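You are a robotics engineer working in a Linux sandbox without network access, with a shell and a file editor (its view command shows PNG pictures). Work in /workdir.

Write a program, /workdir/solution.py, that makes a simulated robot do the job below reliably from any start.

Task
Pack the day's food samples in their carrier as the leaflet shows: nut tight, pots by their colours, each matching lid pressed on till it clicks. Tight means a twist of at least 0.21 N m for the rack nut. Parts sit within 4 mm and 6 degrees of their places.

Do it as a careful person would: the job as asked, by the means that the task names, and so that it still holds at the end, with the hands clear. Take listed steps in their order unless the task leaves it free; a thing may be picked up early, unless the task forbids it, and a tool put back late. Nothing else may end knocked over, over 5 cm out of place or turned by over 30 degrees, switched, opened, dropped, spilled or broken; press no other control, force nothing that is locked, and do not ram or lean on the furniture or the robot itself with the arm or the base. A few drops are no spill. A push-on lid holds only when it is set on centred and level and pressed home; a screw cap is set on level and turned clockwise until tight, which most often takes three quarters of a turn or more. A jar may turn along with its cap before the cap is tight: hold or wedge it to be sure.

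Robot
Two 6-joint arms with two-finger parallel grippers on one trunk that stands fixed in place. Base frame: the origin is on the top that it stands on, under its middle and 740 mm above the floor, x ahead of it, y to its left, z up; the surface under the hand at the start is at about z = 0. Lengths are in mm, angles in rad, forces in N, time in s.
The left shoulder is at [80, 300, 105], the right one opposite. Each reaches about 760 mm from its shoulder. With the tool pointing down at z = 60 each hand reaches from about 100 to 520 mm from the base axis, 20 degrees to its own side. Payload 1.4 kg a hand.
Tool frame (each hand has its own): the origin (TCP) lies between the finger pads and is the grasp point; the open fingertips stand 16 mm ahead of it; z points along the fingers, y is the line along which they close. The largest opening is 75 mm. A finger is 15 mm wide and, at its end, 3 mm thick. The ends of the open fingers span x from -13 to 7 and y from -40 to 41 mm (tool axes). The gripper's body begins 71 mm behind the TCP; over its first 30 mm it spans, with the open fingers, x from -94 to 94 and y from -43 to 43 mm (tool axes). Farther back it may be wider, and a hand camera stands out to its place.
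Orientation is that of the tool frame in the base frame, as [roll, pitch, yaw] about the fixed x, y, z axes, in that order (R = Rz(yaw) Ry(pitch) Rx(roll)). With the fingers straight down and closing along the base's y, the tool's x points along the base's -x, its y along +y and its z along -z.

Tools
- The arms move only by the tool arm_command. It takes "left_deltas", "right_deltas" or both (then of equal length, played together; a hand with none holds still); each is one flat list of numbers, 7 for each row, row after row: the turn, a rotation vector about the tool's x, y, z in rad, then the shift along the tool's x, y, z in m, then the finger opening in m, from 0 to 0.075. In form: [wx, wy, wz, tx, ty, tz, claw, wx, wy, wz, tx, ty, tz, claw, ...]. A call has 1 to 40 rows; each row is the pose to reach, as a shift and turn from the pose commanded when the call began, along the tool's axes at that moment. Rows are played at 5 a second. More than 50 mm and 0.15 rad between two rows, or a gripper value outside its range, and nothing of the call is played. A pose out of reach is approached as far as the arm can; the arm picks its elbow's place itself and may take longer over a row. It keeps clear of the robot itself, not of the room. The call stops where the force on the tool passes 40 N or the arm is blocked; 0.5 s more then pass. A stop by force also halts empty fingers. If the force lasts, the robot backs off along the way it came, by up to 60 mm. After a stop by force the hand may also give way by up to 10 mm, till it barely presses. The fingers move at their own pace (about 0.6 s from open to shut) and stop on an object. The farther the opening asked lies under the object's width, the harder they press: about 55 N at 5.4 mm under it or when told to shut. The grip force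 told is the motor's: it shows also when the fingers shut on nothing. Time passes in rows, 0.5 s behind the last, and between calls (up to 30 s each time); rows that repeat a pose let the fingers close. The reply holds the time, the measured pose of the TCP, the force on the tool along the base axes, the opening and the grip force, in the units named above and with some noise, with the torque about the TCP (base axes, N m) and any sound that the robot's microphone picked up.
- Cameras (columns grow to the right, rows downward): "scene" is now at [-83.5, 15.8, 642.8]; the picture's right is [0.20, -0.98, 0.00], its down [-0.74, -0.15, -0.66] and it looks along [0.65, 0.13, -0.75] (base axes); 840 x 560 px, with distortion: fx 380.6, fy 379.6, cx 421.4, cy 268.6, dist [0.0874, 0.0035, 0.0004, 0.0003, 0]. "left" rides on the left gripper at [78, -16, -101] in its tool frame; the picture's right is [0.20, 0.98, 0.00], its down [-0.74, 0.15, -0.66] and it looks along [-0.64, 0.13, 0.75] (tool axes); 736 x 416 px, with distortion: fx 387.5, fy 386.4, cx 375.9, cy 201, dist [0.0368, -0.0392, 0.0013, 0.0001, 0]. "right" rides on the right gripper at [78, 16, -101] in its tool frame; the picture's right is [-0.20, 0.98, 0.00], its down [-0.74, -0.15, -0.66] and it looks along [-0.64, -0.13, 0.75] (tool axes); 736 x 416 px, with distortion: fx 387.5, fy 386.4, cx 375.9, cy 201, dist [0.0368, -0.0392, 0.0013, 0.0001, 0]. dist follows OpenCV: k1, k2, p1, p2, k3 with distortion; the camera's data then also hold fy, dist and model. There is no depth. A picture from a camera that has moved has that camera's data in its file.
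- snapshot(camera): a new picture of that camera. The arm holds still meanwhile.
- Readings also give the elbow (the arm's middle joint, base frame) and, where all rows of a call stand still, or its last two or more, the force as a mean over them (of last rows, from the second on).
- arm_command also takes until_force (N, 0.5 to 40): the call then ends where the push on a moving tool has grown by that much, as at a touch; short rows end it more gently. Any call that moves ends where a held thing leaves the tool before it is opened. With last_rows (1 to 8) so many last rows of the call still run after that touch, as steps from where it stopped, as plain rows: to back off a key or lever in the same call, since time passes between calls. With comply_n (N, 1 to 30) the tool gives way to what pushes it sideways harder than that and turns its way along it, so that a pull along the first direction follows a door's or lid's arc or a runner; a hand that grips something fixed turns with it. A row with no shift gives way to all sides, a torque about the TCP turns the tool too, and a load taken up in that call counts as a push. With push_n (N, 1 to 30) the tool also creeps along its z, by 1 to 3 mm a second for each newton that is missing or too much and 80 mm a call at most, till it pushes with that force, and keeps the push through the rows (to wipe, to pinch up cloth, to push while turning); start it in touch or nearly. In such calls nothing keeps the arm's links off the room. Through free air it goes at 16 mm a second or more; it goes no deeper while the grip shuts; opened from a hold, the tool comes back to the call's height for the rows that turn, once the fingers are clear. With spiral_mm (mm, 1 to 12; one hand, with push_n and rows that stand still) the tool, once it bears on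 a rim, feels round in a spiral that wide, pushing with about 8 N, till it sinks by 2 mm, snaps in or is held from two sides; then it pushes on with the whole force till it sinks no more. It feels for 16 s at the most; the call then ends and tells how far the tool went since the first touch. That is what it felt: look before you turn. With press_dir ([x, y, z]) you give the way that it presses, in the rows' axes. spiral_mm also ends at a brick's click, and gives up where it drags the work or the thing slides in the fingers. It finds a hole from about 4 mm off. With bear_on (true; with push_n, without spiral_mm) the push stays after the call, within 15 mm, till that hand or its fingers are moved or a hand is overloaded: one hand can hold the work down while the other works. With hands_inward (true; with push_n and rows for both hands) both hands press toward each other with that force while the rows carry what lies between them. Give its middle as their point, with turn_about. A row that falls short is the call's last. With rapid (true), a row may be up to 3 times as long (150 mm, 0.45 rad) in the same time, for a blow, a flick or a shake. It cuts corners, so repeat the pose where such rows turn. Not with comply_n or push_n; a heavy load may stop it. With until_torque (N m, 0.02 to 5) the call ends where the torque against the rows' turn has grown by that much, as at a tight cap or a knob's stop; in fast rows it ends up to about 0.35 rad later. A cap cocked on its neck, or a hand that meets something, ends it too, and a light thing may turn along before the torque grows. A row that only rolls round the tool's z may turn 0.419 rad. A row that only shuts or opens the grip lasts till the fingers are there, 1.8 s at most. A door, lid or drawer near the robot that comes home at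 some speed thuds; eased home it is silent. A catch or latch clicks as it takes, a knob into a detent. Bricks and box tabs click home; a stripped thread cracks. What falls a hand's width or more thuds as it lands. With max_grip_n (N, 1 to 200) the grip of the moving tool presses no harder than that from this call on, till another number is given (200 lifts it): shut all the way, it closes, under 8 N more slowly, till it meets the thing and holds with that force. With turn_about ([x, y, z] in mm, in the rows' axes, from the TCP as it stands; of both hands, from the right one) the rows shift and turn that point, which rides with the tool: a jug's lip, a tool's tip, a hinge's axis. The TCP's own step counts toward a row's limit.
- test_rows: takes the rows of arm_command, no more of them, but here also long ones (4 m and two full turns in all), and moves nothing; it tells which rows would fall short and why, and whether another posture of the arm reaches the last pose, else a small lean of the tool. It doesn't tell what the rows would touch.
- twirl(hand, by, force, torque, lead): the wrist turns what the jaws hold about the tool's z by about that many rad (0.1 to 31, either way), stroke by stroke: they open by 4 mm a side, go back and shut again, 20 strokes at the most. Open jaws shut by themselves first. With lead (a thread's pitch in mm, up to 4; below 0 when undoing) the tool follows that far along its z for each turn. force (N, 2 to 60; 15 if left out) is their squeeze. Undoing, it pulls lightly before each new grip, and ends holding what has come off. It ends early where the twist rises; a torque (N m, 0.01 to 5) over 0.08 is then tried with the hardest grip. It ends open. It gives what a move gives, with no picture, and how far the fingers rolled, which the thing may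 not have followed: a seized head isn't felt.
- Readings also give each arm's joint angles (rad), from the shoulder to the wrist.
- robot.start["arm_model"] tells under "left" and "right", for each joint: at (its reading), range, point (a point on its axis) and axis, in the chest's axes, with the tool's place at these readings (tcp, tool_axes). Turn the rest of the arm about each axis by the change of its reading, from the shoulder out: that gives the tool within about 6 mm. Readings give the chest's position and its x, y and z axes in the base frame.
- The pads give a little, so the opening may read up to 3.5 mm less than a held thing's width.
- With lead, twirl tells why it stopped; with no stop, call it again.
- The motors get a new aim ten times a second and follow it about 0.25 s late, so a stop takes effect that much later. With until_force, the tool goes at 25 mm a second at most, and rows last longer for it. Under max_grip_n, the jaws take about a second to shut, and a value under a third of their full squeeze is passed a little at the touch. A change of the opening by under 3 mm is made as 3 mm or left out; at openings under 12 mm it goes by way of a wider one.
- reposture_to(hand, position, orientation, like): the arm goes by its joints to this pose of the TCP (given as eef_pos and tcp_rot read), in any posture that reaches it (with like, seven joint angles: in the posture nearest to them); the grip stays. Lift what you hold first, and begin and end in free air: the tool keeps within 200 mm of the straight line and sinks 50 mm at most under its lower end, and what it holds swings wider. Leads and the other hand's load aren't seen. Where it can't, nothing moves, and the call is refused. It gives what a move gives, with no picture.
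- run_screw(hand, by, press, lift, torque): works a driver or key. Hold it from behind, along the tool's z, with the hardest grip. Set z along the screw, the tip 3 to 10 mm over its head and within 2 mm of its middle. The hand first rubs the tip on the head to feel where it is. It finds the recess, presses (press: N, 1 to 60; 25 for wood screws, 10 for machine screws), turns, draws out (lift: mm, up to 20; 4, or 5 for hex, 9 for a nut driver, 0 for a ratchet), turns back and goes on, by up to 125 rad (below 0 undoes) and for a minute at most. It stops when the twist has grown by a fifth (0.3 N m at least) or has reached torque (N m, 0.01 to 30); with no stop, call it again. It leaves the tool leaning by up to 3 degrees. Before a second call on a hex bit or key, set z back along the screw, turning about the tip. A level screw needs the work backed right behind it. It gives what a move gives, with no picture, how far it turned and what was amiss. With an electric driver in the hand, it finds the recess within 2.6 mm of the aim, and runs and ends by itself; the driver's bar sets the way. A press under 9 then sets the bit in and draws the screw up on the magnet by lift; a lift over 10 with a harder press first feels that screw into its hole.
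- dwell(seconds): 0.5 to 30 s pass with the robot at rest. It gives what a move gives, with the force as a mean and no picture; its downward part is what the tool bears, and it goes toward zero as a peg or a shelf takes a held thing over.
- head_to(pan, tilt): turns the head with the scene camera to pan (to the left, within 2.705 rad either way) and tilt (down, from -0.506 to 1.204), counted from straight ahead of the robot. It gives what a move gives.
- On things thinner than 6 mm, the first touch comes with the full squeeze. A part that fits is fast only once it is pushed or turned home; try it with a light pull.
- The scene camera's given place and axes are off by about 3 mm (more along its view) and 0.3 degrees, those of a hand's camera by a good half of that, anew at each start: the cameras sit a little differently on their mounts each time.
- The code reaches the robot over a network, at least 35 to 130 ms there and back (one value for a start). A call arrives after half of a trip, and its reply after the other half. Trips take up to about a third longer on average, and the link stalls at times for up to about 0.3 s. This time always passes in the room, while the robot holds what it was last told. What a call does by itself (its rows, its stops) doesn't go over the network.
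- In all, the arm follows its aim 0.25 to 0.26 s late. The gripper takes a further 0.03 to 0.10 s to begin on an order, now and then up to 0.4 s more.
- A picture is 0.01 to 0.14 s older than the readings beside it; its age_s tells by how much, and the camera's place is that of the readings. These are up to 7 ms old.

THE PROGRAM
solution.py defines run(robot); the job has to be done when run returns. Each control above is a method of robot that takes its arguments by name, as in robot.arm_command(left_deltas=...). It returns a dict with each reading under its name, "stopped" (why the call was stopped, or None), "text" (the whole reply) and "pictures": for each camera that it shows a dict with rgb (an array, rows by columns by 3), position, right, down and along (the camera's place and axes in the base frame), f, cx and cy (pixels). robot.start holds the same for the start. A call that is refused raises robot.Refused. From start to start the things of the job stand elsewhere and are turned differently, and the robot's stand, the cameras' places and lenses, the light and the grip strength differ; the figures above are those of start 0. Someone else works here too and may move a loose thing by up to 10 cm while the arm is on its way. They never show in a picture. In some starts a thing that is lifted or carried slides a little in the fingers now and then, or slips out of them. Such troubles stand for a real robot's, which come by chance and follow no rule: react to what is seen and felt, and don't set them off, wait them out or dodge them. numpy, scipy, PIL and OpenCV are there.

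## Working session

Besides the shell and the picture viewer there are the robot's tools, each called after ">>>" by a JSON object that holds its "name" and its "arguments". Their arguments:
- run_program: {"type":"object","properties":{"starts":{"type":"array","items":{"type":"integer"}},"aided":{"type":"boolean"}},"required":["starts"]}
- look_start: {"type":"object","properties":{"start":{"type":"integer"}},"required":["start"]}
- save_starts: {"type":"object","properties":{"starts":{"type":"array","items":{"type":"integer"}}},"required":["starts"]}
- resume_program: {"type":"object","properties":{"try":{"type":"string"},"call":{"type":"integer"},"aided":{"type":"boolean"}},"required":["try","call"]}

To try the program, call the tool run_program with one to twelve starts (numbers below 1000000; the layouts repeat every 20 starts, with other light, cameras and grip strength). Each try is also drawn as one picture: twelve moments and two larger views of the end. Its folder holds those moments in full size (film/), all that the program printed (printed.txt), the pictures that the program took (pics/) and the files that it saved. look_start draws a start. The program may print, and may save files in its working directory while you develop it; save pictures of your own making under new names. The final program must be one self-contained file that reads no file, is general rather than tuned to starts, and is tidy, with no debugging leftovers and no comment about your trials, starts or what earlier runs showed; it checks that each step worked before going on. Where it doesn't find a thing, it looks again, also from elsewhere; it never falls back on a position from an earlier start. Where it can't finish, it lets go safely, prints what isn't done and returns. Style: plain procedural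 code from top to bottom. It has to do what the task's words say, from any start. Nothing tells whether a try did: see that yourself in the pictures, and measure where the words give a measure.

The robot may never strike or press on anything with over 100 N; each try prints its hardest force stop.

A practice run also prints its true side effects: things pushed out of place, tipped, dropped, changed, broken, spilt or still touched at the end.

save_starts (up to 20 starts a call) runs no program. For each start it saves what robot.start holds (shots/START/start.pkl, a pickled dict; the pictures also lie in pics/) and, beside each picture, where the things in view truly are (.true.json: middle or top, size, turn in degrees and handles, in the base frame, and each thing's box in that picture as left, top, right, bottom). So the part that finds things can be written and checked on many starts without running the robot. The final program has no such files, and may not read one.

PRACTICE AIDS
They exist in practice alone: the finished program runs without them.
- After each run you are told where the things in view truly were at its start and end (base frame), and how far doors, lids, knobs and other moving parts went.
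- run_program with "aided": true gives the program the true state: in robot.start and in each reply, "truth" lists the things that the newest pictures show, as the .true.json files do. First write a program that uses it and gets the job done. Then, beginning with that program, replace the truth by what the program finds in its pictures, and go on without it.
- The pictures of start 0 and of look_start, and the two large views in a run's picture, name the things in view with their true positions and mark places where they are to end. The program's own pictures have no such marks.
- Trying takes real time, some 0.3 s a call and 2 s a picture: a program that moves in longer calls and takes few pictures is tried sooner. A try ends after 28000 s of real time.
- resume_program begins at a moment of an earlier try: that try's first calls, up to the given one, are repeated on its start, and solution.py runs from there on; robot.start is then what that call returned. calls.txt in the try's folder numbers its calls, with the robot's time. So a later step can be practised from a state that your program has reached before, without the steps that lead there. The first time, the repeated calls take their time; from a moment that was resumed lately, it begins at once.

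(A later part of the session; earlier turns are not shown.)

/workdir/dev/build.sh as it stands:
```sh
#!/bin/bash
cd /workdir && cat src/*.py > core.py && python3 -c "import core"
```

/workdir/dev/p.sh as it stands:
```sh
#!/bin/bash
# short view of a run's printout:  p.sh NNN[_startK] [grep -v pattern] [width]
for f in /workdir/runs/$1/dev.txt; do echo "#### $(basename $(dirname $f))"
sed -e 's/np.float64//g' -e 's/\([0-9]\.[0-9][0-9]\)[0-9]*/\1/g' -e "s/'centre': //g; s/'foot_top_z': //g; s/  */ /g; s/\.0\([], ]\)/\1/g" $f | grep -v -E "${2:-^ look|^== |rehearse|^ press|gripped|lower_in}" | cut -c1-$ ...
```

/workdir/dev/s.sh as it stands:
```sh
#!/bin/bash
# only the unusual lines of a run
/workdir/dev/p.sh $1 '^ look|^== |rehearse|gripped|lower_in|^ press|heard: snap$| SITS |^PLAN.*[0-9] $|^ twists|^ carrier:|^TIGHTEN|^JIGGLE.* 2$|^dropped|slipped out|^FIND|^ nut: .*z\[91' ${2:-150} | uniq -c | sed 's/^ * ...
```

>>> {"name": "run_program", "arguments": {"starts": [61,1172,1070,1134,1001,1071,1142,1009,1135,1026,1018,1056], "aided": true}}

```text
start 61: the program ran to its end; ended at 1294 s after 456 calls; force stops 0; side effects: none; picture: runs/055_start61/film.png
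truly, at the start (base frame, mm): sample carrier middle [279.0, 32.0, 53.0], turned -84.0 degrees; cold pack middle [171.0, 272.0, 15.0], turned -90.0 degrees; cold pack middle [243.0, 272.0, 15.0], turned -90.0 degrees; pot rack middle [353.0, 271.0, 33.0], turned -90.0 degrees; lentil sample pot middle [333.0, -289.0, 37.0], turned -88.0 degrees; omelette sample pot middle [200.0, -215.0, 37.0], turned -88.0 degrees; salad sample pot middle [330.0, -209.0, 37.0], turned -88.0 degrees; custard sample pot middle [203.0, -295.0, 37.0], turned -88.0 degrees; rack nut middle [212.0, -159.0, 11.0], turned 38.0 degrees; red pot lid middle [291.0, -143.0, 10.0], turned 170.0 degrees; blue pot lid middle [397.0, -156.0, 10.0], turned -88.0 degrees; green pot lid middle [420.0, -254.0, 10.0], turned 82.0 degrees; yellow pot lid middle [267.0, -257.0, 10.0], turned -88.0 degrees; cold pack tray middle [283.0, 271.0, 6.0], turned -90.0 degrees; sample pot tray middle [305.0, -220.0, 5.0], turned -88.0 degrees; teal t-shirt middle [407.0, 509.0, 48.0], its own corners (two of the hem, then the upper outer ends) [[416.0, 415.0, 8.0], [389.0, 519.0, 6.0], [536.0, 428.0, 16.0], [348.0, 440.0, 5.0]], the middle of its top edge [440.0, 619.0, 9.0], 12% lying open
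truly, at the end (base frame, mm): sample carrier middle [279.0, 32.0, 53.0], turned -84.0 degrees; cold pack middle [239.0, 27.0, 21.0], turned -84.0 degrees; cold pack middle [319.0, 35.0, 21.0], turned -84.0 degrees; pot rack middle [278.0, 31.0, 71.0], turned -84.0 degrees; lentil sample pot middle [313.0, 80.0, 65.0], turned -36.0 degrees; omelette sample pot middle [322.0, -10.0, 65.0], turned -168.0 degrees; salad sample pot middle [234.0, 72.0, 65.0], turned -3.0 degrees; custard sample pot middle [245.0, -19.0, 65.0], turned -17.0 degrees; rack nut middle [279.0, 32.0, 98.0], turned -5.0 degrees; red pot lid middle [313.0, 80.0, 97.0], turned 131.0 degrees; blue pot lid middle [322.0, -10.0, 97.0], turned -88.0 degrees; green pot lid middle [234.0, 72.0, 97.0], turned 154.0 degrees; yellow pot lid middle [245.0, -19.0, 97.0], turned -44.0 degrees; red napkin middle [273.0, -495.0, 25.0], its own corners [[220.0, -403.0, 6.0], [220.0, -548.0, 7.0], [300.0, -587.0, 49.0], [334.0, -407.0, 6.0]], 35% lying open; cane basket middle [245.0, -478.0, 20.0], turned -90.0 degrees; teal t-shirt middle [407.0, 509.0, 48.0], its own corners (two of the hem, then the upper outer ends) [[416.0, 415.0, 8.0], [389.0, 519.0, 6.0], [536.0, 428.0, 16.0], [348.0, 440.0, 5.0]], the middle of its top edge [440.0, 619.0, 9.0], 12% lying open

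start 1172: the program ran to its end; ended at 1310 s after 471 calls; force stops 0; side effects: none; picture: runs/055_start1172/film.png
truly, at the start (base frame, mm): sample carrier middle [327.0, 125.0, 53.0], turned -90.0 degrees; cold pack middle [244.0, 369.0, 15.0], turned -91.0 degrees; cold pack middle [316.0, 368.0, 15.0], turned -91.0 degrees; pot rack middle [426.0, 366.0, 33.0], turned -91.0 degrees; lentil sample pot middle [390.0, -200.0, 37.0], turned -90.0 degrees; omelette sample pot middle [260.0, -120.0, 37.0], turned -90.0 degrees; salad sample pot middle [390.0, -120.0, 37.0], turned -90.0 degrees; custard sample pot middle [260.0, -200.0, 37.0], turned -90.0 degrees; rack nut middle [260.0, -55.0, 11.0], turned -90.0 degrees; red pot lid middle [325.0, -80.0, 10.0], turned -90.0 degrees; blue pot lid middle [406.0, -49.0, 10.0], turned 150.0 degrees; green pot lid middle [481.0, -151.0, 10.0], turned -61.0 degrees; yellow pot lid middle [325.0, -165.0, 10.0], turned -90.0 degrees; cold pack tray middle [356.0, 367.0, 6.0], turned -91.0 degrees; red napkin middle [323.0, -395.0, 25.0], its own corners [[270.0, -303.0, 6.0], [270.0, -448.0, 7.0], [350.0, -487.0, 49.0], [384.0, -307.0, 6.0]], 35% lying open; cane basket middle [295.0, -378.0, 20.0], turned -90.0 degrees
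truly, at the end (base frame, mm): sample carrier middle [327.0, 125.0, 53.0], turned -90.0 degrees; cold pack middle [288.0, 125.0, 21.0], turned -90.0 degrees; cold pack middle [366.0, 125.0, 21.0], turned -90.0 degrees; pot rack middle [327.0, 125.0, 71.0], turned -90.0 degrees; lentil sample pot middle [368.0, 171.0, 65.0], turned -58.0 degrees; omelette sample pot middle [366.0, 79.0, 65.0], turned -54.0 degrees; salad sample pot middle [288.0, 173.0, 65.0], turned -30.0 degrees; custard sample pot middle [288.0, 79.0, 65.0], turned -57.0 degrees; rack nut middle [327.0, 125.0, 98.0], turned 164.0 degrees; red pot lid middle [368.0, 171.0, 97.0], turned -58.0 degrees; blue pot lid middle [366.0, 79.0, 97.0], turned 128.0 degrees; green pot lid middle [288.0, 173.0, 97.0], turned -80.0 degrees; yellow pot lid middle [288.0, 79.0, 97.0], turned -56.0 degrees; red napkin middle [323.0, -395.0, 25.0], its own corners [[270.0, -303.0, 6.0], [270.0, -448.0, 7.0], [350.0, -487.0, 49.0], [384.0, -307.0, 6.0]], 35% lying open; cane basket middle [295.0, -378.0, 20.0], turned -90.0 degrees; cold pack tray middle [356.0, 367.0, 6.0], turned -91.0 degrees

start 1070: the program ran to its end; ended at 1220 s after 448 calls; force stops 0; side effects: none; picture: runs/055_start1070/film.png
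truly, at the start (base frame, mm): sample carrier middle [245.0, 7.0, 53.0], turned -87.0 degrees; cold pack middle [203.0, 270.0, 15.0], turned -90.0 degrees; cold pack middle [275.0, 270.0, 15.0], turned -90.0 degrees; pot rack middle [385.0, 270.0, 33.0], turned -90.0 degrees; lentil sample pot middle [340.0, -300.0, 37.0], turned -90.0 degrees; omelette sample pot middle [210.0, -220.0, 37.0], turned -90.0 degrees; salad sample pot middle [340.0, -220.0, 37.0], turned -90.0 degrees; custard sample pot middle [210.0, -300.0, 37.0], turned -90.0 degrees; rack nut middle [193.0, -154.0, 11.0], turned 8.0 degrees; red pot lid middle [275.0, -180.0, 10.0], turned -90.0 degrees; blue pot lid middle [418.0, -197.0, 10.0], turned 17.0 degrees; green pot lid middle [410.0, -300.0, 10.0], turned -90.0 degrees; yellow pot lid middle [275.0, -265.0, 10.0], turned -90.0 degrees; cold pack tray middle [315.0, 270.0, 6.0], turned -90.0 degrees; sample pot tray middle [315.0, -230.0, 5.0], turned -90.0 degrees; teal t-shirt middle [407.0, 509.0, 48.0], its own corners (two of the hem, then the upper outer ends) [[416.0, 415.0, 8.0], [389.0, 519.0, 6.0], [536.0, 428.0, 16.0], [348.0, 440.0, 5.0]], the middle of its top edge [440.0, 619.0, 9.0], 12% lying open
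truly, at the end (base frame, mm): sample carrier middle [246.0, 6.0, 53.0], turned -87.0 degrees; cold pack middle [206.0, 3.0, 21.0], turned -87.0 degrees; cold pack middle [285.0, 11.0, 21.0], turned -87.0 degrees; pot rack middle [246.0, 6.0, 71.0], turned -87.0 degrees; lentil sample pot middle [282.0, 53.0, 65.0], turned 22.0 degrees; omelette sample pot middle [288.0, -37.0, 65.0], turned -141.0 degrees; salad sample pot middle [202.0, 49.0, 65.0], turned -34.0 degrees; custard sample pot middle [209.0, -44.0, 65.0], turned -17.0 degrees; rack nut middle [246.0, 6.0, 98.0], turned -44.0 degrees; red pot lid middle [282.0, 53.0, 97.0], turned -67.0 degrees; blue pot lid middle [288.0, -37.0, 97.0], turned 42.0 degrees; green pot lid middle [202.0, 49.0, 97.0], turned 147.0 degrees; yellow pot lid middle [209.0, -44.0, 97.0], turned 31.0 degrees; red napkin middle [273.0, -495.0, 25.0], its own corners [[220.0, -403.0, 6.0], [220.0, -548.0, 7.0], [300.0, -587.0, 49.0], [334.0, -407.0, 6.0]], 35% lying open; cane basket middle [245.0, -478.0, 20.0], turned -90.0 degrees; teal t-shirt middle [407.0, 509.0, 48.0], its own corners (two of the hem, then the upper outer ends) [[416.0, 415.0, 8.0], [389.0, 519.0, 6.0], [536.0, 428.0, 16.0], [348.0, 440.0, 5.0]], the middle of its top edge [440.0, 619.0, 9.0], 12% lying open

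start 1134: the program ran to its end; ended at 1267 s after 462 calls; force stops 0; side effects: none; picture: runs/055_start1134/film.png
truly, at the start (base frame, mm): sample carrier middle [303.0, 17.0, 53.0], turned -97.0 degrees; cold pack middle [203.0, 270.0, 15.0], turned -90.0 degrees; cold pack middle [275.0, 270.0, 15.0], turned -90.0 degrees; pot rack middle [385.0, 270.0, 33.0], turned -90.0 degrees; lentil sample pot middle [334.0, -306.0, 37.0], turned -94.0 degrees; omelette sample pot middle [211.0, -216.0, 37.0], turned -94.0 degrees; salad sample pot middle [341.0, -226.0, 37.0], turned -94.0 degrees; custard sample pot middle [205.0, -295.0, 37.0], turned -94.0 degrees; rack nut middle [216.0, -151.0, 11.0], turned -94.0 degrees; red pot lid middle [279.0, -181.0, 10.0], turned -94.0 degrees; blue pot lid middle [436.0, -169.0, 10.0], turned -34.0 degrees; green pot lid middle [415.0, -267.0, 10.0], turned 177.0 degrees; yellow pot lid middle [272.0, -266.0, 10.0], turned -94.0 degrees; cold pack tray middle [315.0, 270.0, 6.0], turned -90.0 degrees; sample pot tray middle [315.0, -234.0, 5.0], turned -94.0 degrees; teal t-shirt middle [407.0, 509.0, 48.0], its own corners (two of the hem, then the upper outer ends) [[416.0, 415.0, 8.0], [389.0, 519.0, 6.0], [536.0, 428.0, 16.0], [348.0, 440.0, 5.0]], the middle of its top edge [440.0, 619.0, 9.0], 12% lying open
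truly, at the end (base frame, mm): sample carrier middle [303.0, 17.0, 53.0], turned -97.0 degrees; cold pack middle [263.0, 19.0, 21.0], turned -97.0 degrees; cold pack middle [344.0, 12.0, 21.0], turned -97.0 degrees; pot rack middle [303.0, 16.0, 71.0], turned -97.0 degrees; lentil sample pot middle [347.0, 58.0, 65.0], turned 5.0 degrees; omelette sample pot middle [337.0, -34.0, 65.0], turned -142.0 degrees; salad sample pot middle [268.0, 67.0, 65.0], turned -16.0 degrees; custard sample pot middle [258.0, -25.0, 65.0], turned -22.0 degrees; rack nut middle [303.0, 17.0, 98.0], turned -142.0 degrees; red pot lid middle [347.0, 58.0, 97.0], turned -26.0 degrees; blue pot lid middle [337.0, -34.0, 97.0], turned -21.0 degrees; green pot lid middle [268.0, 67.0, 97.0], turned -147.0 degrees; yellow pot lid middle [258.0, -25.0, 97.0], turned -41.0 degrees; red napkin middle [273.0, -495.0, 25.0], its own corners [[220.0, -403.0, 6.0], [220.0, -548.0, 7.0], [300.0, -587.0, 49.0], [334.0, -407.0, 6.0]], 35% lying open; cane basket middle [245.0, -478.0, 20.0], turned -90.0 degrees; teal t-shirt middle [407.0, 509.0, 48.0], its own corners (two of the hem, then the upper outer ends) [[416.0, 415.0, 8.0], [389.0, 519.0, 6.0], [536.0, 428.0, 16.0], [348.0, 440.0, 5.0]], the middle of its top edge [440.0, 619.0, 9.0], 12% lying open

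start 1001: the program ran to its end; ended at 1241 s after 460 calls; force stops 0; side effects: none; picture: runs/055_start1001/film.png
truly, at the start (base frame, mm): sample carrier middle [279.0, 32.0, 53.0], turned -84.0 degrees; cold pack middle [171.0, 272.0, 15.0], turned -90.0 degrees; cold pack middle [243.0, 272.0, 15.0], turned -90.0 degrees; pot rack middle [353.0, 271.0, 33.0], turned -90.0 degrees; lentil sample pot middle [333.0, -289.0, 37.0], turned -88.0 degrees; omelette sample pot middle [200.0, -215.0, 37.0], turned -88.0 degrees; salad sample pot middle [330.0, -209.0, 37.0], turned -88.0 degrees; custard sample pot middle [203.0, -295.0, 37.0], turned -88.0 degrees; rack nut middle [212.0, -159.0, 11.0], turned 38.0 degrees; red pot lid middle [291.0, -143.0, 10.0], turned 170.0 degrees; blue pot lid middle [397.0, -156.0, 10.0], turned -88.0 degrees; green pot lid middle [420.0, -254.0, 10.0], turned 82.0 degrees; yellow pot lid middle [267.0, -257.0, 10.0], turned -88.0 degrees; cold pack tray middle [283.0, 271.0, 6.0], turned -90.0 degrees; sample pot tray middle [305.0, -220.0, 5.0], turned -88.0 degrees; teal t-shirt middle [407.0, 509.0, 48.0], its own corners (two of the hem, then the upper outer ends) [[416.0, 415.0, 8.0], [389.0, 519.0, 6.0], [536.0, 428.0, 16.0], [348.0, 440.0, 5.0]], the middle of its top edge [440.0, 619.0, 9.0], 12% lying open
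truly, at the end (base frame, mm): sample carrier middle [279.0, 32.0, 53.0], turned -84.0 degrees; cold pack middle [317.0, 36.0, 21.0], turned -84.0 degrees; cold pack middle [240.0, 26.0, 21.0], turned 96.0 degrees; pot rack middle [278.0, 32.0, 71.0], turned -84.0 degrees; lentil sample pot middle [313.0, 82.0, 65.0], turned 65.0 degrees; omelette sample pot middle [323.0, -10.0, 65.0], turned -170.0 degrees; salad sample pot middle [233.0, 72.0, 65.0], turned -5.0 degrees; custard sample pot middle [244.0, -19.0, 65.0], turned -5.0 degrees; rack nut middle [279.0, 32.0, 98.0], turned 11.0 degrees; red pot lid middle [313.0, 82.0, 97.0], turned 160.0 degrees; blue pot lid middle [323.0, -10.0, 97.0], turned -14.0 degrees; green pot lid middle [233.0, 72.0, 97.0], turned 131.0 degrees; yellow pot lid middle [244.0, -19.0, 97.0], turned -32.0 degrees; red napkin middle [273.0, -495.0, 25.0], its own corners [[220.0, -403.0, 6.0], [220.0, -548.0, 7.0], [300.0, -587.0, 49.0], [334.0, -407.0, 6.0]], 35% lying open; cane basket middle [245.0, -478.0, 20.0], turned -90.0 degrees; teal t-shirt middle [407.0, 509.0, 48.0], its own corners (two of the hem, then the upper outer ends) [[416.0, 415.0, 8.0], [389.0, 519.0, 6.0], [536.0, 428.0, 16.0], [348.0, 440.0, 5.0]], the middle of its top edge [440.0, 619.0, 9.0], 12% lying open

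start 1071: the program ran to its end; ended at 1291 s after 456 calls; force stops 0; side effects: none; picture: runs/055_start1071/film.png
truly, at the start (base frame, mm): sample carrier middle [299.0, 122.0, 53.0], turned 89.0 degrees; cold pack middle [248.0, 368.0, 15.0], turned -88.0 degrees; cold pack middle [320.0, 370.0, 15.0], turned -88.0 degrees; pot rack middle [430.0, 374.0, 33.0], turned -88.0 degrees; lentil sample pot middle [375.0, -189.0, 37.0], turned -88.0 degrees; omelette sample pot middle [243.0, -114.0, 37.0], turned -88.0 degrees; salad sample pot middle [373.0, -109.0, 37.0], turned -88.0 degrees; custard sample pot middle [246.0, -194.0, 37.0], turned -88.0 degrees; rack nut middle [229.0, -59.0, 11.0], turned 3.0 degrees; red pot lid middle [306.0, -71.0, 10.0], turned -88.0 degrees; blue pot lid middle [441.0, -56.0, 10.0], turned -88.0 degrees; green pot lid middle [445.0, -186.0, 10.0], turned -88.0 degrees; yellow pot lid middle [309.0, -156.0, 10.0], turned -88.0 degrees; cold pack tray middle [360.0, 372.0, 6.0], turned -88.0 degrees; red napkin middle [323.0, -395.0, 25.0], its own corners [[270.0, -303.0, 6.0], [270.0, -448.0, 7.0], [350.0, -487.0, 49.0], [384.0, -307.0, 6.0]], 35% lying open; cane basket middle [295.0, -378.0, 20.0], turned -90.0 degrees
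truly, at the end (base frame, mm): sample carrier middle [299.0, 122.0, 53.0], turned 89.0 degrees; cold pack middle [258.0, 122.0, 21.0], turned -91.0 degrees; cold pack middle [338.0, 120.0, 21.0], turned 89.0 degrees; pot rack middle [298.0, 122.0, 71.0], turned -91.0 degrees; lentil sample pot middle [257.0, 77.0, 65.0], turned -42.0 degrees; omelette sample pot middle [259.0, 169.0, 65.0], turned -57.0 degrees; salad sample pot middle [337.0, 76.0, 65.0], turned -25.0 degrees; custard sample pot middle [340.0, 167.0, 65.0], turned -2.0 degrees; rack nut middle [299.0, 122.0, 98.0], turned 12.0 degrees; red pot lid middle [257.0, 77.0, 97.0], turned -148.0 degrees; blue pot lid middle [259.0, 169.0, 97.0], turned -130.0 degrees; green pot lid middle [337.0, 76.0, 97.0], turned 34.0 degrees; yellow pot lid middle [340.0, 167.0, 97.0], turned -110.0 degrees; red napkin middle [323.0, -395.0, 25.0], its own corners [[270.0, -303.0, 6.0], [270.0, -448.0, 7.0], [350.0, -487.0, 49.0], [384.0, -307.0, 6.0]], 35% lying open; cane basket middle [295.0, -378.0, 20.0], turned -90.0 degrees; cold pack tray middle [360.0, 372.0, 6.0], turned -88.0 degrees

start 1142: the program ran to its end; ended at 1292 s after 483 calls; force stops 0; side effects: none; picture: runs/055_start1142/film.png
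truly, at the start (base frame, mm): sample carrier middle [363.0, 102.0, 53.0], turned -3.0 degrees; cold pack middle [246.0, 349.0, 15.0], turned -83.0 degrees; cold pack middle [318.0, 357.0, 15.0], turned -83.0 degrees; pot rack middle [427.0, 370.0, 33.0], turned -83.0 degrees; lentil sample pot middle [375.0, -205.0, 37.0], turned -91.0 degrees; omelette sample pot middle [246.0, -122.0, 37.0], turned -91.0 degrees; salad sample pot middle [376.0, -125.0, 37.0], turned -91.0 degrees; custard sample pot middle [245.0, -201.0, 37.0], turned -91.0 degrees; rack nut middle [248.0, -57.0, 11.0], turned -91.0 degrees; red pot lid middle [312.0, -83.0, 10.0], turned -91.0 degrees; blue pot lid middle [470.0, -59.0, 10.0], turned -128.0 degrees; green pot lid middle [444.0, -206.0, 10.0], turned -91.0 degrees; yellow pot lid middle [310.0, -168.0, 10.0], turned -91.0 degrees; cold pack tray middle [358.0, 362.0, 6.0], turned -83.0 degrees; red napkin middle [323.0, -395.0, 25.0], its own corners [[270.0, -303.0, 6.0], [270.0, -448.0, 7.0], [350.0, -487.0, 49.0], [384.0, -307.0, 6.0]], 35% lying open; cane basket middle [295.0, -378.0, 20.0], turned -90.0 degrees
truly, at the end (base frame, mm): sample carrier middle [363.0, 102.0, 53.0], turned -3.0 degrees; cold pack middle [362.0, 62.0, 21.0], turned -4.0 degrees; cold pack middle [365.0, 141.0, 21.0], turned 177.0 degrees; pot rack middle [363.0, 102.0, 71.0], turned 177.0 degrees; lentil sample pot middle [319.0, 144.0, 65.0], turned -7.0 degrees; omelette sample pot middle [411.0, 140.0, 65.0], turned -20.0 degrees; salad sample pot middle [314.0, 63.0, 65.0], turned -67.0 degrees; custard sample pot middle [406.0, 59.0, 65.0], turned -15.0 degrees; rack nut middle [363.0, 102.0, 98.0], turned -64.0 degrees; red pot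 lid middle [319.0, 144.0, 97.0], turned -67.0 degrees; blue pot lid middle [411.0, 140.0, 97.0], turned 137.0 degrees; green pot lid middle [314.0, 63.0, 97.0], turned 22.0 degrees; yellow pot lid middle [406.0, 59.0, 97.0], turned -51.0 degrees; red napkin middle [323.0, -395.0, 25.0], its own corners [[270.0, -303.0, 6.0], [270.0, -448.0, 7.0], [350.0, -487.0, 49.0], [384.0, -307.0, 6.0]], 35% lying open; cane basket middle [295.0, -378.0, 20.0], turned -90.0 degrees; cold pack tray middle [358.0, 362.0, 6.0], turned -83.0 degrees

start 1009: the program ran to its end; ended at 1167 s after 428 calls; force stops 0; side effects: none; picture: runs/055_start1009/film.png
truly, at the start (base frame, mm): sample carrier middle [276.0, 4.0, 53.0], turned -86.0 degrees; cold pack middle [195.0, 254.0, 15.0], turned -93.0 degrees; cold pack middle [267.0, 251.0, 15.0], turned -93.0 degrees; pot rack middle [377.0, 245.0, 33.0], turned -93.0 degrees; lentil sample pot middle [340.0, -300.0, 37.0], turned -90.0 degrees; omelette sample pot middle [210.0, -220.0, 37.0], turned -90.0 degrees; salad sample pot middle [340.0, -220.0, 37.0], turned -90.0 degrees; custard sample pot middle [210.0, -300.0, 37.0], turned -90.0 degrees; rack nut middle [207.0, -137.0, 11.0], turned -32.0 degrees; red pot lid middle [275.0, -180.0, 10.0], turned -90.0 degrees; blue pot lid middle [424.0, -193.0, 10.0], turned 22.0 degrees; green pot lid middle [410.0, -300.0, 10.0], turned -90.0 degrees; yellow pot lid middle [275.0, -265.0, 10.0], turned -90.0 degrees; cold pack tray middle [307.0, 249.0, 6.0], turned -93.0 degrees; sample pot tray middle [315.0, -230.0, 5.0], turned -90.0 degrees; teal t-shirt middle [407.0, 509.0, 48.0], its own corners (two of the hem, then the upper outer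 ends) [[416.0, 415.0, 8.0], [389.0, 519.0, 6.0], [536.0, 428.0, 16.0], [348.0, 440.0, 5.0]], the middle of its top edge [440.0, 619.0, 9.0], 12% lying open
truly, at the end (base frame, mm): sample carrier middle [276.0, 4.0, 53.0], turned -86.0 degrees; cold pack middle [236.0, -1.0, 21.0], turned -86.0 degrees; cold pack middle [315.0, 6.0, 21.0], turned -86.0 degrees; pot rack middle [276.0, 3.0, 71.0], turned -86.0 degrees; lentil sample pot middle [312.0, 51.0, 65.0], turned -31.0 degrees; omelette sample pot middle [319.0, -39.0, 65.0], turned -154.0 degrees; salad sample pot middle [234.0, 45.0, 65.0], turned -8.0 degrees; custard sample pot middle [240.0, -45.0, 65.0], turned -25.0 degrees; rack nut middle [276.0, 4.0, 98.0], turned -55.0 degrees; red pot lid middle [312.0, 51.0, 97.0], turned -73.0 degrees; blue pot lid middle [319.0, -39.0, 97.0], turned 77.0 degrees; green pot lid middle [234.0, 45.0, 97.0], turned 86.0 degrees; yellow pot lid middle [240.0, -45.0, 97.0], turned -50.0 degrees; red napkin middle [273.0, -495.0, 25.0], its own corners [[220.0, -403.0, 6.0], [220.0, -548.0, 7.0], [300.0, -587.0, 49.0], [334.0, -407.0, 6.0]], 35% lying open; cane basket middle [245.0, -478.0, 20.0], turned -90.0 degrees; teal t-shirt middle [407.0, 509.0, 48.0], its own corners (two of the hem, then the upper outer ends) [[416.0, 415.0, 8.0], [389.0, 519.0, 6.0], [536.0, 428.0, 16.0], [348.0, 440.0, 5.0]], the middle of its top edge [440.0, 619.0, 9.0], 12% lying open

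start 1135: the program ran to its end; ended at 1328 s after 479 calls; force stops 0; side effects: none; picture: runs/055_start1135/film.png
truly, at the start (base frame, mm): sample carrier middle [381.0, 19.0, 53.0], turned -178.0 degrees; cold pack middle [231.0, 268.0, 15.0], turned -88.0 degrees; cold pack middle [303.0, 270.0, 15.0], turned -88.0 degrees; pot rack middle [413.0, 275.0, 33.0], turned -88.0 degrees; lentil sample pot middle [382.0, -288.0, 37.0], turned -85.0 degrees; omelette sample pot middle [245.0, -219.0, 37.0], turned -85.0 degrees; salad sample pot middle [375.0, -208.0, 37.0], turned -85.0 degrees; custard sample pot middle [252.0, -299.0, 37.0], turned -85.0 degrees; rack nut middle [240.0, -154.0, 11.0], turned -85.0 degrees; red pot lid middle [307.0, -174.0, 10.0], turned -85.0 degrees; blue pot lid middle [440.0, -152.0, 10.0], turned -85.0 degrees; green pot lid middle [452.0, -281.0, 10.0], turned -85.0 degrees; yellow pot lid middle [314.0, -258.0, 10.0], turned -85.0 degrees; cold pack tray middle [343.0, 272.0, 6.0], turned -88.0 degrees; sample pot tray middle [351.0, -220.0, 5.0], turned -85.0 degrees; teal t-shirt middle [457.0, 509.0, 48.0], its own corners (two of the hem, then the upper outer ends) [[466.0, 415.0, 8.0], [439.0, 519.0, 6.0], [586.0, 428.0, 16.0], [398.0, 440.0, 5.0]], the middle of its top edge [490.0, 619.0, 9.0], 12% lying open
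truly, at the end (base frame, mm): sample carrier middle [381.0, 19.0, 53.0], turned -178.0 degrees; cold pack middle [380.0, 60.0, 21.0], turned 1.0 degrees; pot rack middle [382.0, 19.0, 71.0], turned -178.0 degrees; lentil sample pot middle [428.0, -19.0, 65.0], turned -91.0 degrees; omelette sample pot middle [336.0, -22.0, 65.0], turned -71.0 degrees; salad sample pot middle [425.0, 60.0, 65.0], turned -49.0 degrees; custard sample pot middle [334.0, 57.0, 65.0], turned -63.0 degrees; rack nut middle [381.0, 19.0, 98.0], turned -153.0 degrees; red pot lid middle [428.0, -19.0, 97.0], turned -51.0 degrees; blue pot lid middle [336.0, -22.0, 97.0], turned -137.0 degrees; green pot lid middle [425.0, 60.0, 97.0], turned -136.0 degrees; yellow pot lid middle [334.0, 57.0, 97.0], turned -34.0 degrees; red napkin middle [323.0, -495.0, 25.0], its own corners [[270.0, -403.0, 6.0], [270.0, -548.0, 7.0], [350.0, -587.0, 49.0], [384.0, -407.0, 6.0]], 35% lying open; cane basket middle [295.0, -478.0, 20.0], turned -90.0 degrees; teal t-shirt middle [457.0, 509.0, 48.0], its own corners (two of the hem, then the upper outer ends) [[466.0, 415.0, 8.0], [439.0, 519.0, 6.0], [586.0, 428.0, 16.0], [398.0, 440.0, 5.0]], the middle of its top edge [490.0, 619.0, 9.0], 12% lying open; laundry basket middle [480.0, 517.0, 43.0], turned -90.0 degrees

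start 1026: the program ran to its end; ended at 1235 s after 459 calls; force stops 0; side effects: none; picture: runs/055_start1026/film.png
truly, at the start (base frame, mm): sample carrier middle [298.0, 24.0, 53.0], turned 170.0 degrees; cold pack middle [203.0, 270.0, 15.0], turned -90.0 degrees; cold pack middle [275.0, 270.0, 15.0], turned -90.0 degrees; pot rack middle [385.0, 270.0, 33.0], turned -90.0 degrees; lentil sample pot middle [340.0, -290.0, 37.0], turned -87.0 degrees; omelette sample pot middle [206.0, -218.0, 37.0], turned -87.0 degrees; salad sample pot middle [336.0, -210.0, 37.0], turned -87.0 degrees; custard sample pot middle [211.0, -297.0, 37.0], turned -87.0 degrees; rack nut middle [203.0, -153.0, 11.0], turned -87.0 degrees; red pot lid middle [269.0, -174.0, 10.0], turned -87.0 degrees; blue pot lid middle [426.0, -187.0, 10.0], turned 83.0 degrees; green pot lid middle [410.0, -286.0, 10.0], turned -87.0 degrees; yellow pot lid middle [274.0, -259.0, 10.0], turned -87.0 degrees; cold pack tray middle [315.0, 270.0, 6.0], turned -90.0 degrees; sample pot tray middle [312.0, -222.0, 5.0], turned -87.0 degrees; teal t-shirt middle [407.0, 509.0, 48.0], its own corners (two of the hem, then the upper outer ends) [[416.0, 415.0, 8.0], [389.0, 519.0, 6.0], [536.0, 428.0, 16.0], [348.0, 440.0, 5.0]], the middle of its top edge [440.0, 619.0, 9.0], 12% lying open
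truly, at the end (base frame, mm): sample carrier middle [297.0, 24.0, 53.0], turned 170.0 degrees; cold pack middle [306.0, 62.0, 21.0], turned -10.0 degrees; cold pack middle [291.0, -15.0, 21.0], turned -10.0 degrees; pot rack middle [297.0, 24.0, 71.0], turned 170.0 degrees; lentil sample pot middle [334.0, -25.0, 65.0], turned -88.0 degrees; omelette sample pot middle [246.0, -7.0, 65.0], turned -74.0 degrees; salad sample pot middle [349.0, 54.0, 65.0], turned -59.0 degrees; custard sample pot middle [259.0, 70.0, 65.0], turned 19.0 degrees; rack nut middle [297.0, 24.0, 98.0], turned -120.0 degrees; red pot lid middle [334.0, -25.0, 97.0], turned -69.0 degrees; blue pot lid middle [246.0, -7.0, 97.0], turned 157.0 degrees; green pot lid middle [349.0, 54.0, 97.0], turned 17.0 degrees; yellow pot lid middle [259.0, 70.0, 97.0], turned -67.0 degrees; red napkin middle [273.0, -495.0, 25.0], its own corners [[220.0, -403.0, 6.0], [220.0, -548.0, 7.0], [300.0, -587.0, 49.0], [334.0, -407.0, 6.0]], 35% lying open; cane basket middle [245.0, -478.0, 20.0], turned -90.0 degrees; teal t-shirt middle [407.0, 509.0, 48.0], its own corners (two of the hem, then the upper outer ends) [[416.0, 415.0, 8.0], [389.0, 519.0, 6.0], [536.0, 428.0, 16.0], [348.0, 440.0, 5.0]], the middle of its top edge [440.0, 619.0, 9.0], 12% lying open

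start 1018: the program ran to its end; ended at 1202 s after 437 calls; force stops 0; side effects: none; picture: runs/055_start1018/film.png
truly, at the start (base frame, mm): sample carrier middle [269.0, 25.0, 53.0], turned -83.0 degrees; cold pack middle [203.0, 270.0, 15.0], turned -90.0 degrees; cold pack middle [275.0, 270.0, 15.0], turned -90.0 degrees; pot rack middle [385.0, 270.0, 33.0], turned -90.0 degrees; lentil sample pot middle [340.0, -300.0, 37.0], turned -90.0 degrees; omelette sample pot middle [210.0, -220.0, 37.0], turned -90.0 degrees; salad sample pot middle [340.0, -220.0, 37.0], turned -90.0 degrees; custard sample pot middle [210.0, -300.0, 37.0], turned -90.0 degrees; rack nut middle [198.0, -143.0, 11.0], turned -162.0 degrees; red pot lid middle [275.0, -180.0, 10.0], turned -90.0 degrees; blue pot lid middle [410.0, -170.0, 10.0], turned -90.0 degrees; green pot lid middle [424.0, -293.0, 10.0], turned 135.0 degrees; yellow pot lid middle [275.0, -265.0, 10.0], turned -90.0 degrees; cold pack tray middle [315.0, 270.0, 6.0], turned -90.0 degrees; sample pot tray middle [315.0, -230.0, 5.0], turned -90.0 degrees; teal t-shirt middle [407.0, 509.0, 48.0], its own corners (two of the hem, then the upper outer ends) [[416.0, 415.0, 8.0], [389.0, 519.0, 6.0], [536.0, 428.0, 16.0], [348.0, 440.0, 5.0]], the middle of its top edge [440.0, 619.0, 9.0], 12% lying open
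truly, at the end (base frame, mm): sample carrier middle [269.0, 25.0, 53.0], turned -83.0 degrees; cold pack middle [309.0, 30.0, 21.0], turned -82.0 degrees; cold pack middle [230.0, 19.0, 21.0], turned -82.0 degrees; pot rack middle [269.0, 26.0, 71.0], turned -83.0 degrees; lentil sample pot middle [302.0, 75.0, 65.0], turned -32.0 degrees; omelette sample pot middle [315.0, -16.0, 65.0], turned -112.0 degrees; salad sample pot middle [223.0, 66.0, 65.0], turned -8.0 degrees; custard sample pot middle [237.0, -26.0, 65.0], turned -13.0 degrees; rack nut middle [269.0, 25.0, 98.0], turned -171.0 degrees; red pot lid middle [302.0, 75.0, 97.0], turned -63.0 degrees; blue pot lid middle [315.0, -16.0, 97.0], turned -48.0 degrees; green pot lid middle [223.0, 66.0, 97.0], turned -154.0 degrees; yellow pot lid middle [237.0, -26.0, 97.0], turned -48.0 degrees; red napkin middle [273.0, -495.0, 25.0], its own corners [[220.0, -403.0, 6.0], [220.0, -548.0, 7.0], [300.0, -587.0, 49.0], [334.0, -407.0, 6.0]], 35% lying open; cane basket middle [245.0, -478.0, 20.0], turned -90.0 degrees; teal t-shirt middle [407.0, 509.0, 48.0], its own corners (two of the hem, then the upper outer ends) [[416.0, 415.0, 8.0], [389.0, 519.0, 6.0], [536.0, 428.0, 16.0], [348.0, 440.0, 5.0]], the middle of its top edge [440.0, 619.0, 9.0], 12% lying open

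start 1056: the program ran to its end; ended at 1259 s after 452 calls; force stops 0; side effects: none; picture: runs/055_start1056/film.png
truly, at the start (base frame, mm): sample carrier middle [233.0, 27.0, 53.0], turned -95.0 degrees; cold pack middle [203.0, 270.0, 15.0], turned -90.0 degrees; cold pack middle [275.0, 270.0, 15.0], turned -90.0 degrees; pot rack middle [385.0, 270.0, 33.0], turned -90.0 degrees; lentil sample pot middle [340.0, -300.0, 37.0], turned -90.0 degrees; omelette sample pot middle [210.0, -220.0, 37.0], turned -90.0 degrees; salad sample pot middle [340.0, -220.0, 37.0], turned -90.0 degrees; custard sample pot middle [210.0, -300.0, 37.0], turned -90.0 degrees; rack nut middle [210.0, -155.0, 11.0], turned -90.0 degrees; red pot lid middle [275.0, -180.0, 10.0], turned -90.0 degrees; blue pot lid middle [432.0, -174.0, 10.0], turned -54.0 degrees; green pot lid middle [410.0, -300.0, 10.0], turned -90.0 degrees; yellow pot lid middle [275.0, -265.0, 10.0], turned -90.0 degrees; cold pack tray middle [315.0, 270.0, 6.0], turned -90.0 degrees; sample pot tray middle [315.0, -230.0, 5.0], turned -90.0 degrees; teal t-shirt middle [407.0, 509.0, 48.0], its own corners (two of the hem, then the upper outer ends) [[416.0, 415.0, 8.0], [389.0, 519.0, 6.0], [536.0, 428.0, 16.0], [348.0, 440.0, 5.0]], the middle of its top edge [440.0, 619.0, 9.0], 12% lying open
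truly, at the end (base frame, mm): sample carrier middle [233.0, 27.0, 53.0], turned -96.0 degrees; cold pack middle [193.0, 30.0, 21.0], turned -96.0 degrees; cold pack middle [273.0, 23.0, 21.0], turned -95.0 degrees; pot rack middle [233.0, 27.0, 71.0], turned -96.0 degrees; lentil sample pot middle [277.0, 68.0, 65.0], turned -22.0 degrees; omelette sample pot middle [268.0, -22.0, 65.0], turned -156.0 degrees; salad sample pot middle [198.0, 76.0, 65.0], turned -18.0 degrees; custard sample pot middle [189.0, -16.0, 65.0], turned -10.0 degrees; rack nut middle [233.0, 27.0, 98.0], turned -99.0 degrees; red pot lid middle [277.0, 68.0, 97.0], turned -54.0 degrees; blue pot lid middle [268.0, -22.0, 97.0], turned -2.0 degrees; green pot lid middle [198.0, 76.0, 97.0], turned 36.0 degrees; yellow pot lid middle [189.0, -16.0, 97.0], turned -7.0 degrees; red napkin middle [273.0, -495.0, 25.0], its own corners [[220.0, -403.0, 6.0], [220.0, -548.0, 7.0], [300.0, -587.0, 49.0], [334.0, -407.0, 6.0]], 35% lying open; cane basket middle [245.0, -478.0, 20.0], turned -90.0 degrees; teal t-shirt middle [407.0, 509.0, 48.0], its own corners (two of the hem, then the upper outer ends) [[416.0, 415.0, 8.0], [389.0, 519.0, 6.0], [536.0, 428.0, 16.0], [348.0, 440.0, 5.0]], the middle of its top edge [440.0, 619.0, 9.0], 12% lying open
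```

```bash
cd /workdir; dev/s.sh '055*' 150 12 | grep -v '^SURVEY.*True \[\|^END\|RELAY\|JIGGLE'; grep -c '!!' runs/055*/dev.txt | sed 's/runs.055_start//;s/.dev.txt//' | tr '\n' ' '
```

```text
#### 055_start1001
 [264 arm_command t=768] stopped in row 12 (right hand): the held thing left the tool; the commanded pose is now the measured one | stopped in row 12 
stopped in row 12 (right hand): the held thing left the tool; the commanded pose is now the measured one
 red pot: true [356, -283] z[4, 70] yaw -94 tilt 0 est [ 355.7 -282.3 4.1] yaw 148.2
The carrier is packed.
#### 055_start1009
NOTICED ['nut']
the nut has moved
The carrier is packed.
#### 055_start1018
 [97 arm_command t=299] stopped in row 8 (left hand): the held thing left the tool; the commanded pose is now the measured one | stopped in row 8 (lef
stopped in row 8 (left hand): the held thing left the tool; the commanded pose is now the measured one
 rack: true [396, 270] z[12, 53] yaw -90 tilt 0 est [393.1 273.3 11.7] yaw 90.7
The carrier is packed.
#### 055_start1026
STUCK blue pot
 blue pot: true [245, -8] z[32, 98] yaw -74 tilt 1 est [244.2 -6.4 38.7] yaw 158.6
STUCK blue lid
 blue lid: true [246, -7] z[91, 106] yaw 157 tilt 2 est [245.3 -5.3 96.8] yaw -124.4
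The carrier is packed.
#### 055_start1056
 [100 arm_command t=323] stopped in row 7 (left hand): the held thing left the tool; the commanded pose is now the measured one | stopped in row 7 (le
stopped in row 7 (left hand): the held thing left the tool; the commanded pose is now the measured one
 rack: true [385, 268] z[12, 53] yaw -86 tilt 0 est [388.6 268.2 12. ] yaw 93.9
The carrier is packed.
#### 055_start1070
NOTICED ['red pot']
the red pot has moved
The carrier is packed.
#### 055_start1071
 [51 arm_command t=184] stopped in row 6 (left hand): the held thing left the tool; the commanded pose is now the measured one | stopped in row 6 (lef
stopped in row 6 (left hand): the held thing left the tool; the commanded pose is now the measured one
 cold pack 1: true [323, 367] z[4, 26] yaw -88 tilt 0 est [324.7 364.4 5.5] yaw 91.6
The carrier is packed.
#### 055_start1134
NOTICED ['blue pot']
the blue pot has moved
The carrier is packed.
#### 055_start1135
STUCK cold pack 2
 cold pack 2: true [381, 56] z[21, 44] yaw 1 tilt 1 est [382.6 57.3 19.9] yaw -178.9
 placed [1.4 1.1 1.6] tilt 0.8 NOT SEATED green lid: true [306, -175] z[4, 16] yaw -168 tilt 0
The carrier is packed.
#### 055_start1142
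 placed [1.1 1. 0.7] tilt 1.2 NOT SEATED blue lid: true [312, -84] z[4, 16] yaw 150 tilt 0
The carrier is packed.
#### 055_start1172
 placed [-0.3 -0.4 0.1] tilt 0.5 NOT SEATED green lid: true [325, -80] z[4, 16] yaw -22 tilt 0
The carrier is packed.
#### 055_start61
The carrier is packed.
1001:2 1009:4 1018:4 1026:6 1056:4 1070:8 1071:1 1134:2 1135:2 1142:2 1172:6 61:11 
```

```bash
cd /workdir; dev/build.sh; wc -l core.py; awk 'length>120' core.py | wc -l; python3 -m pyflakes core.py 2>&1 | head; diff -r src /tmp/src_ctx12b && echo same; grep -n -i -E "start [0-9]|trial|run 0|earlier|debug|TODO|open\(|pickle|truth" core.py | head -20
```

```text
1966 core.py
0
python3.13: No module named pyflakes
same
1841:def still_open(pairs):
1896:            if not still_open(pairs):
1904:            move(next_plan(still_open(pairs)))
1912:    return not still_open(pairs)
1952:    return ['the lids'] if still_open(lids) else []
```

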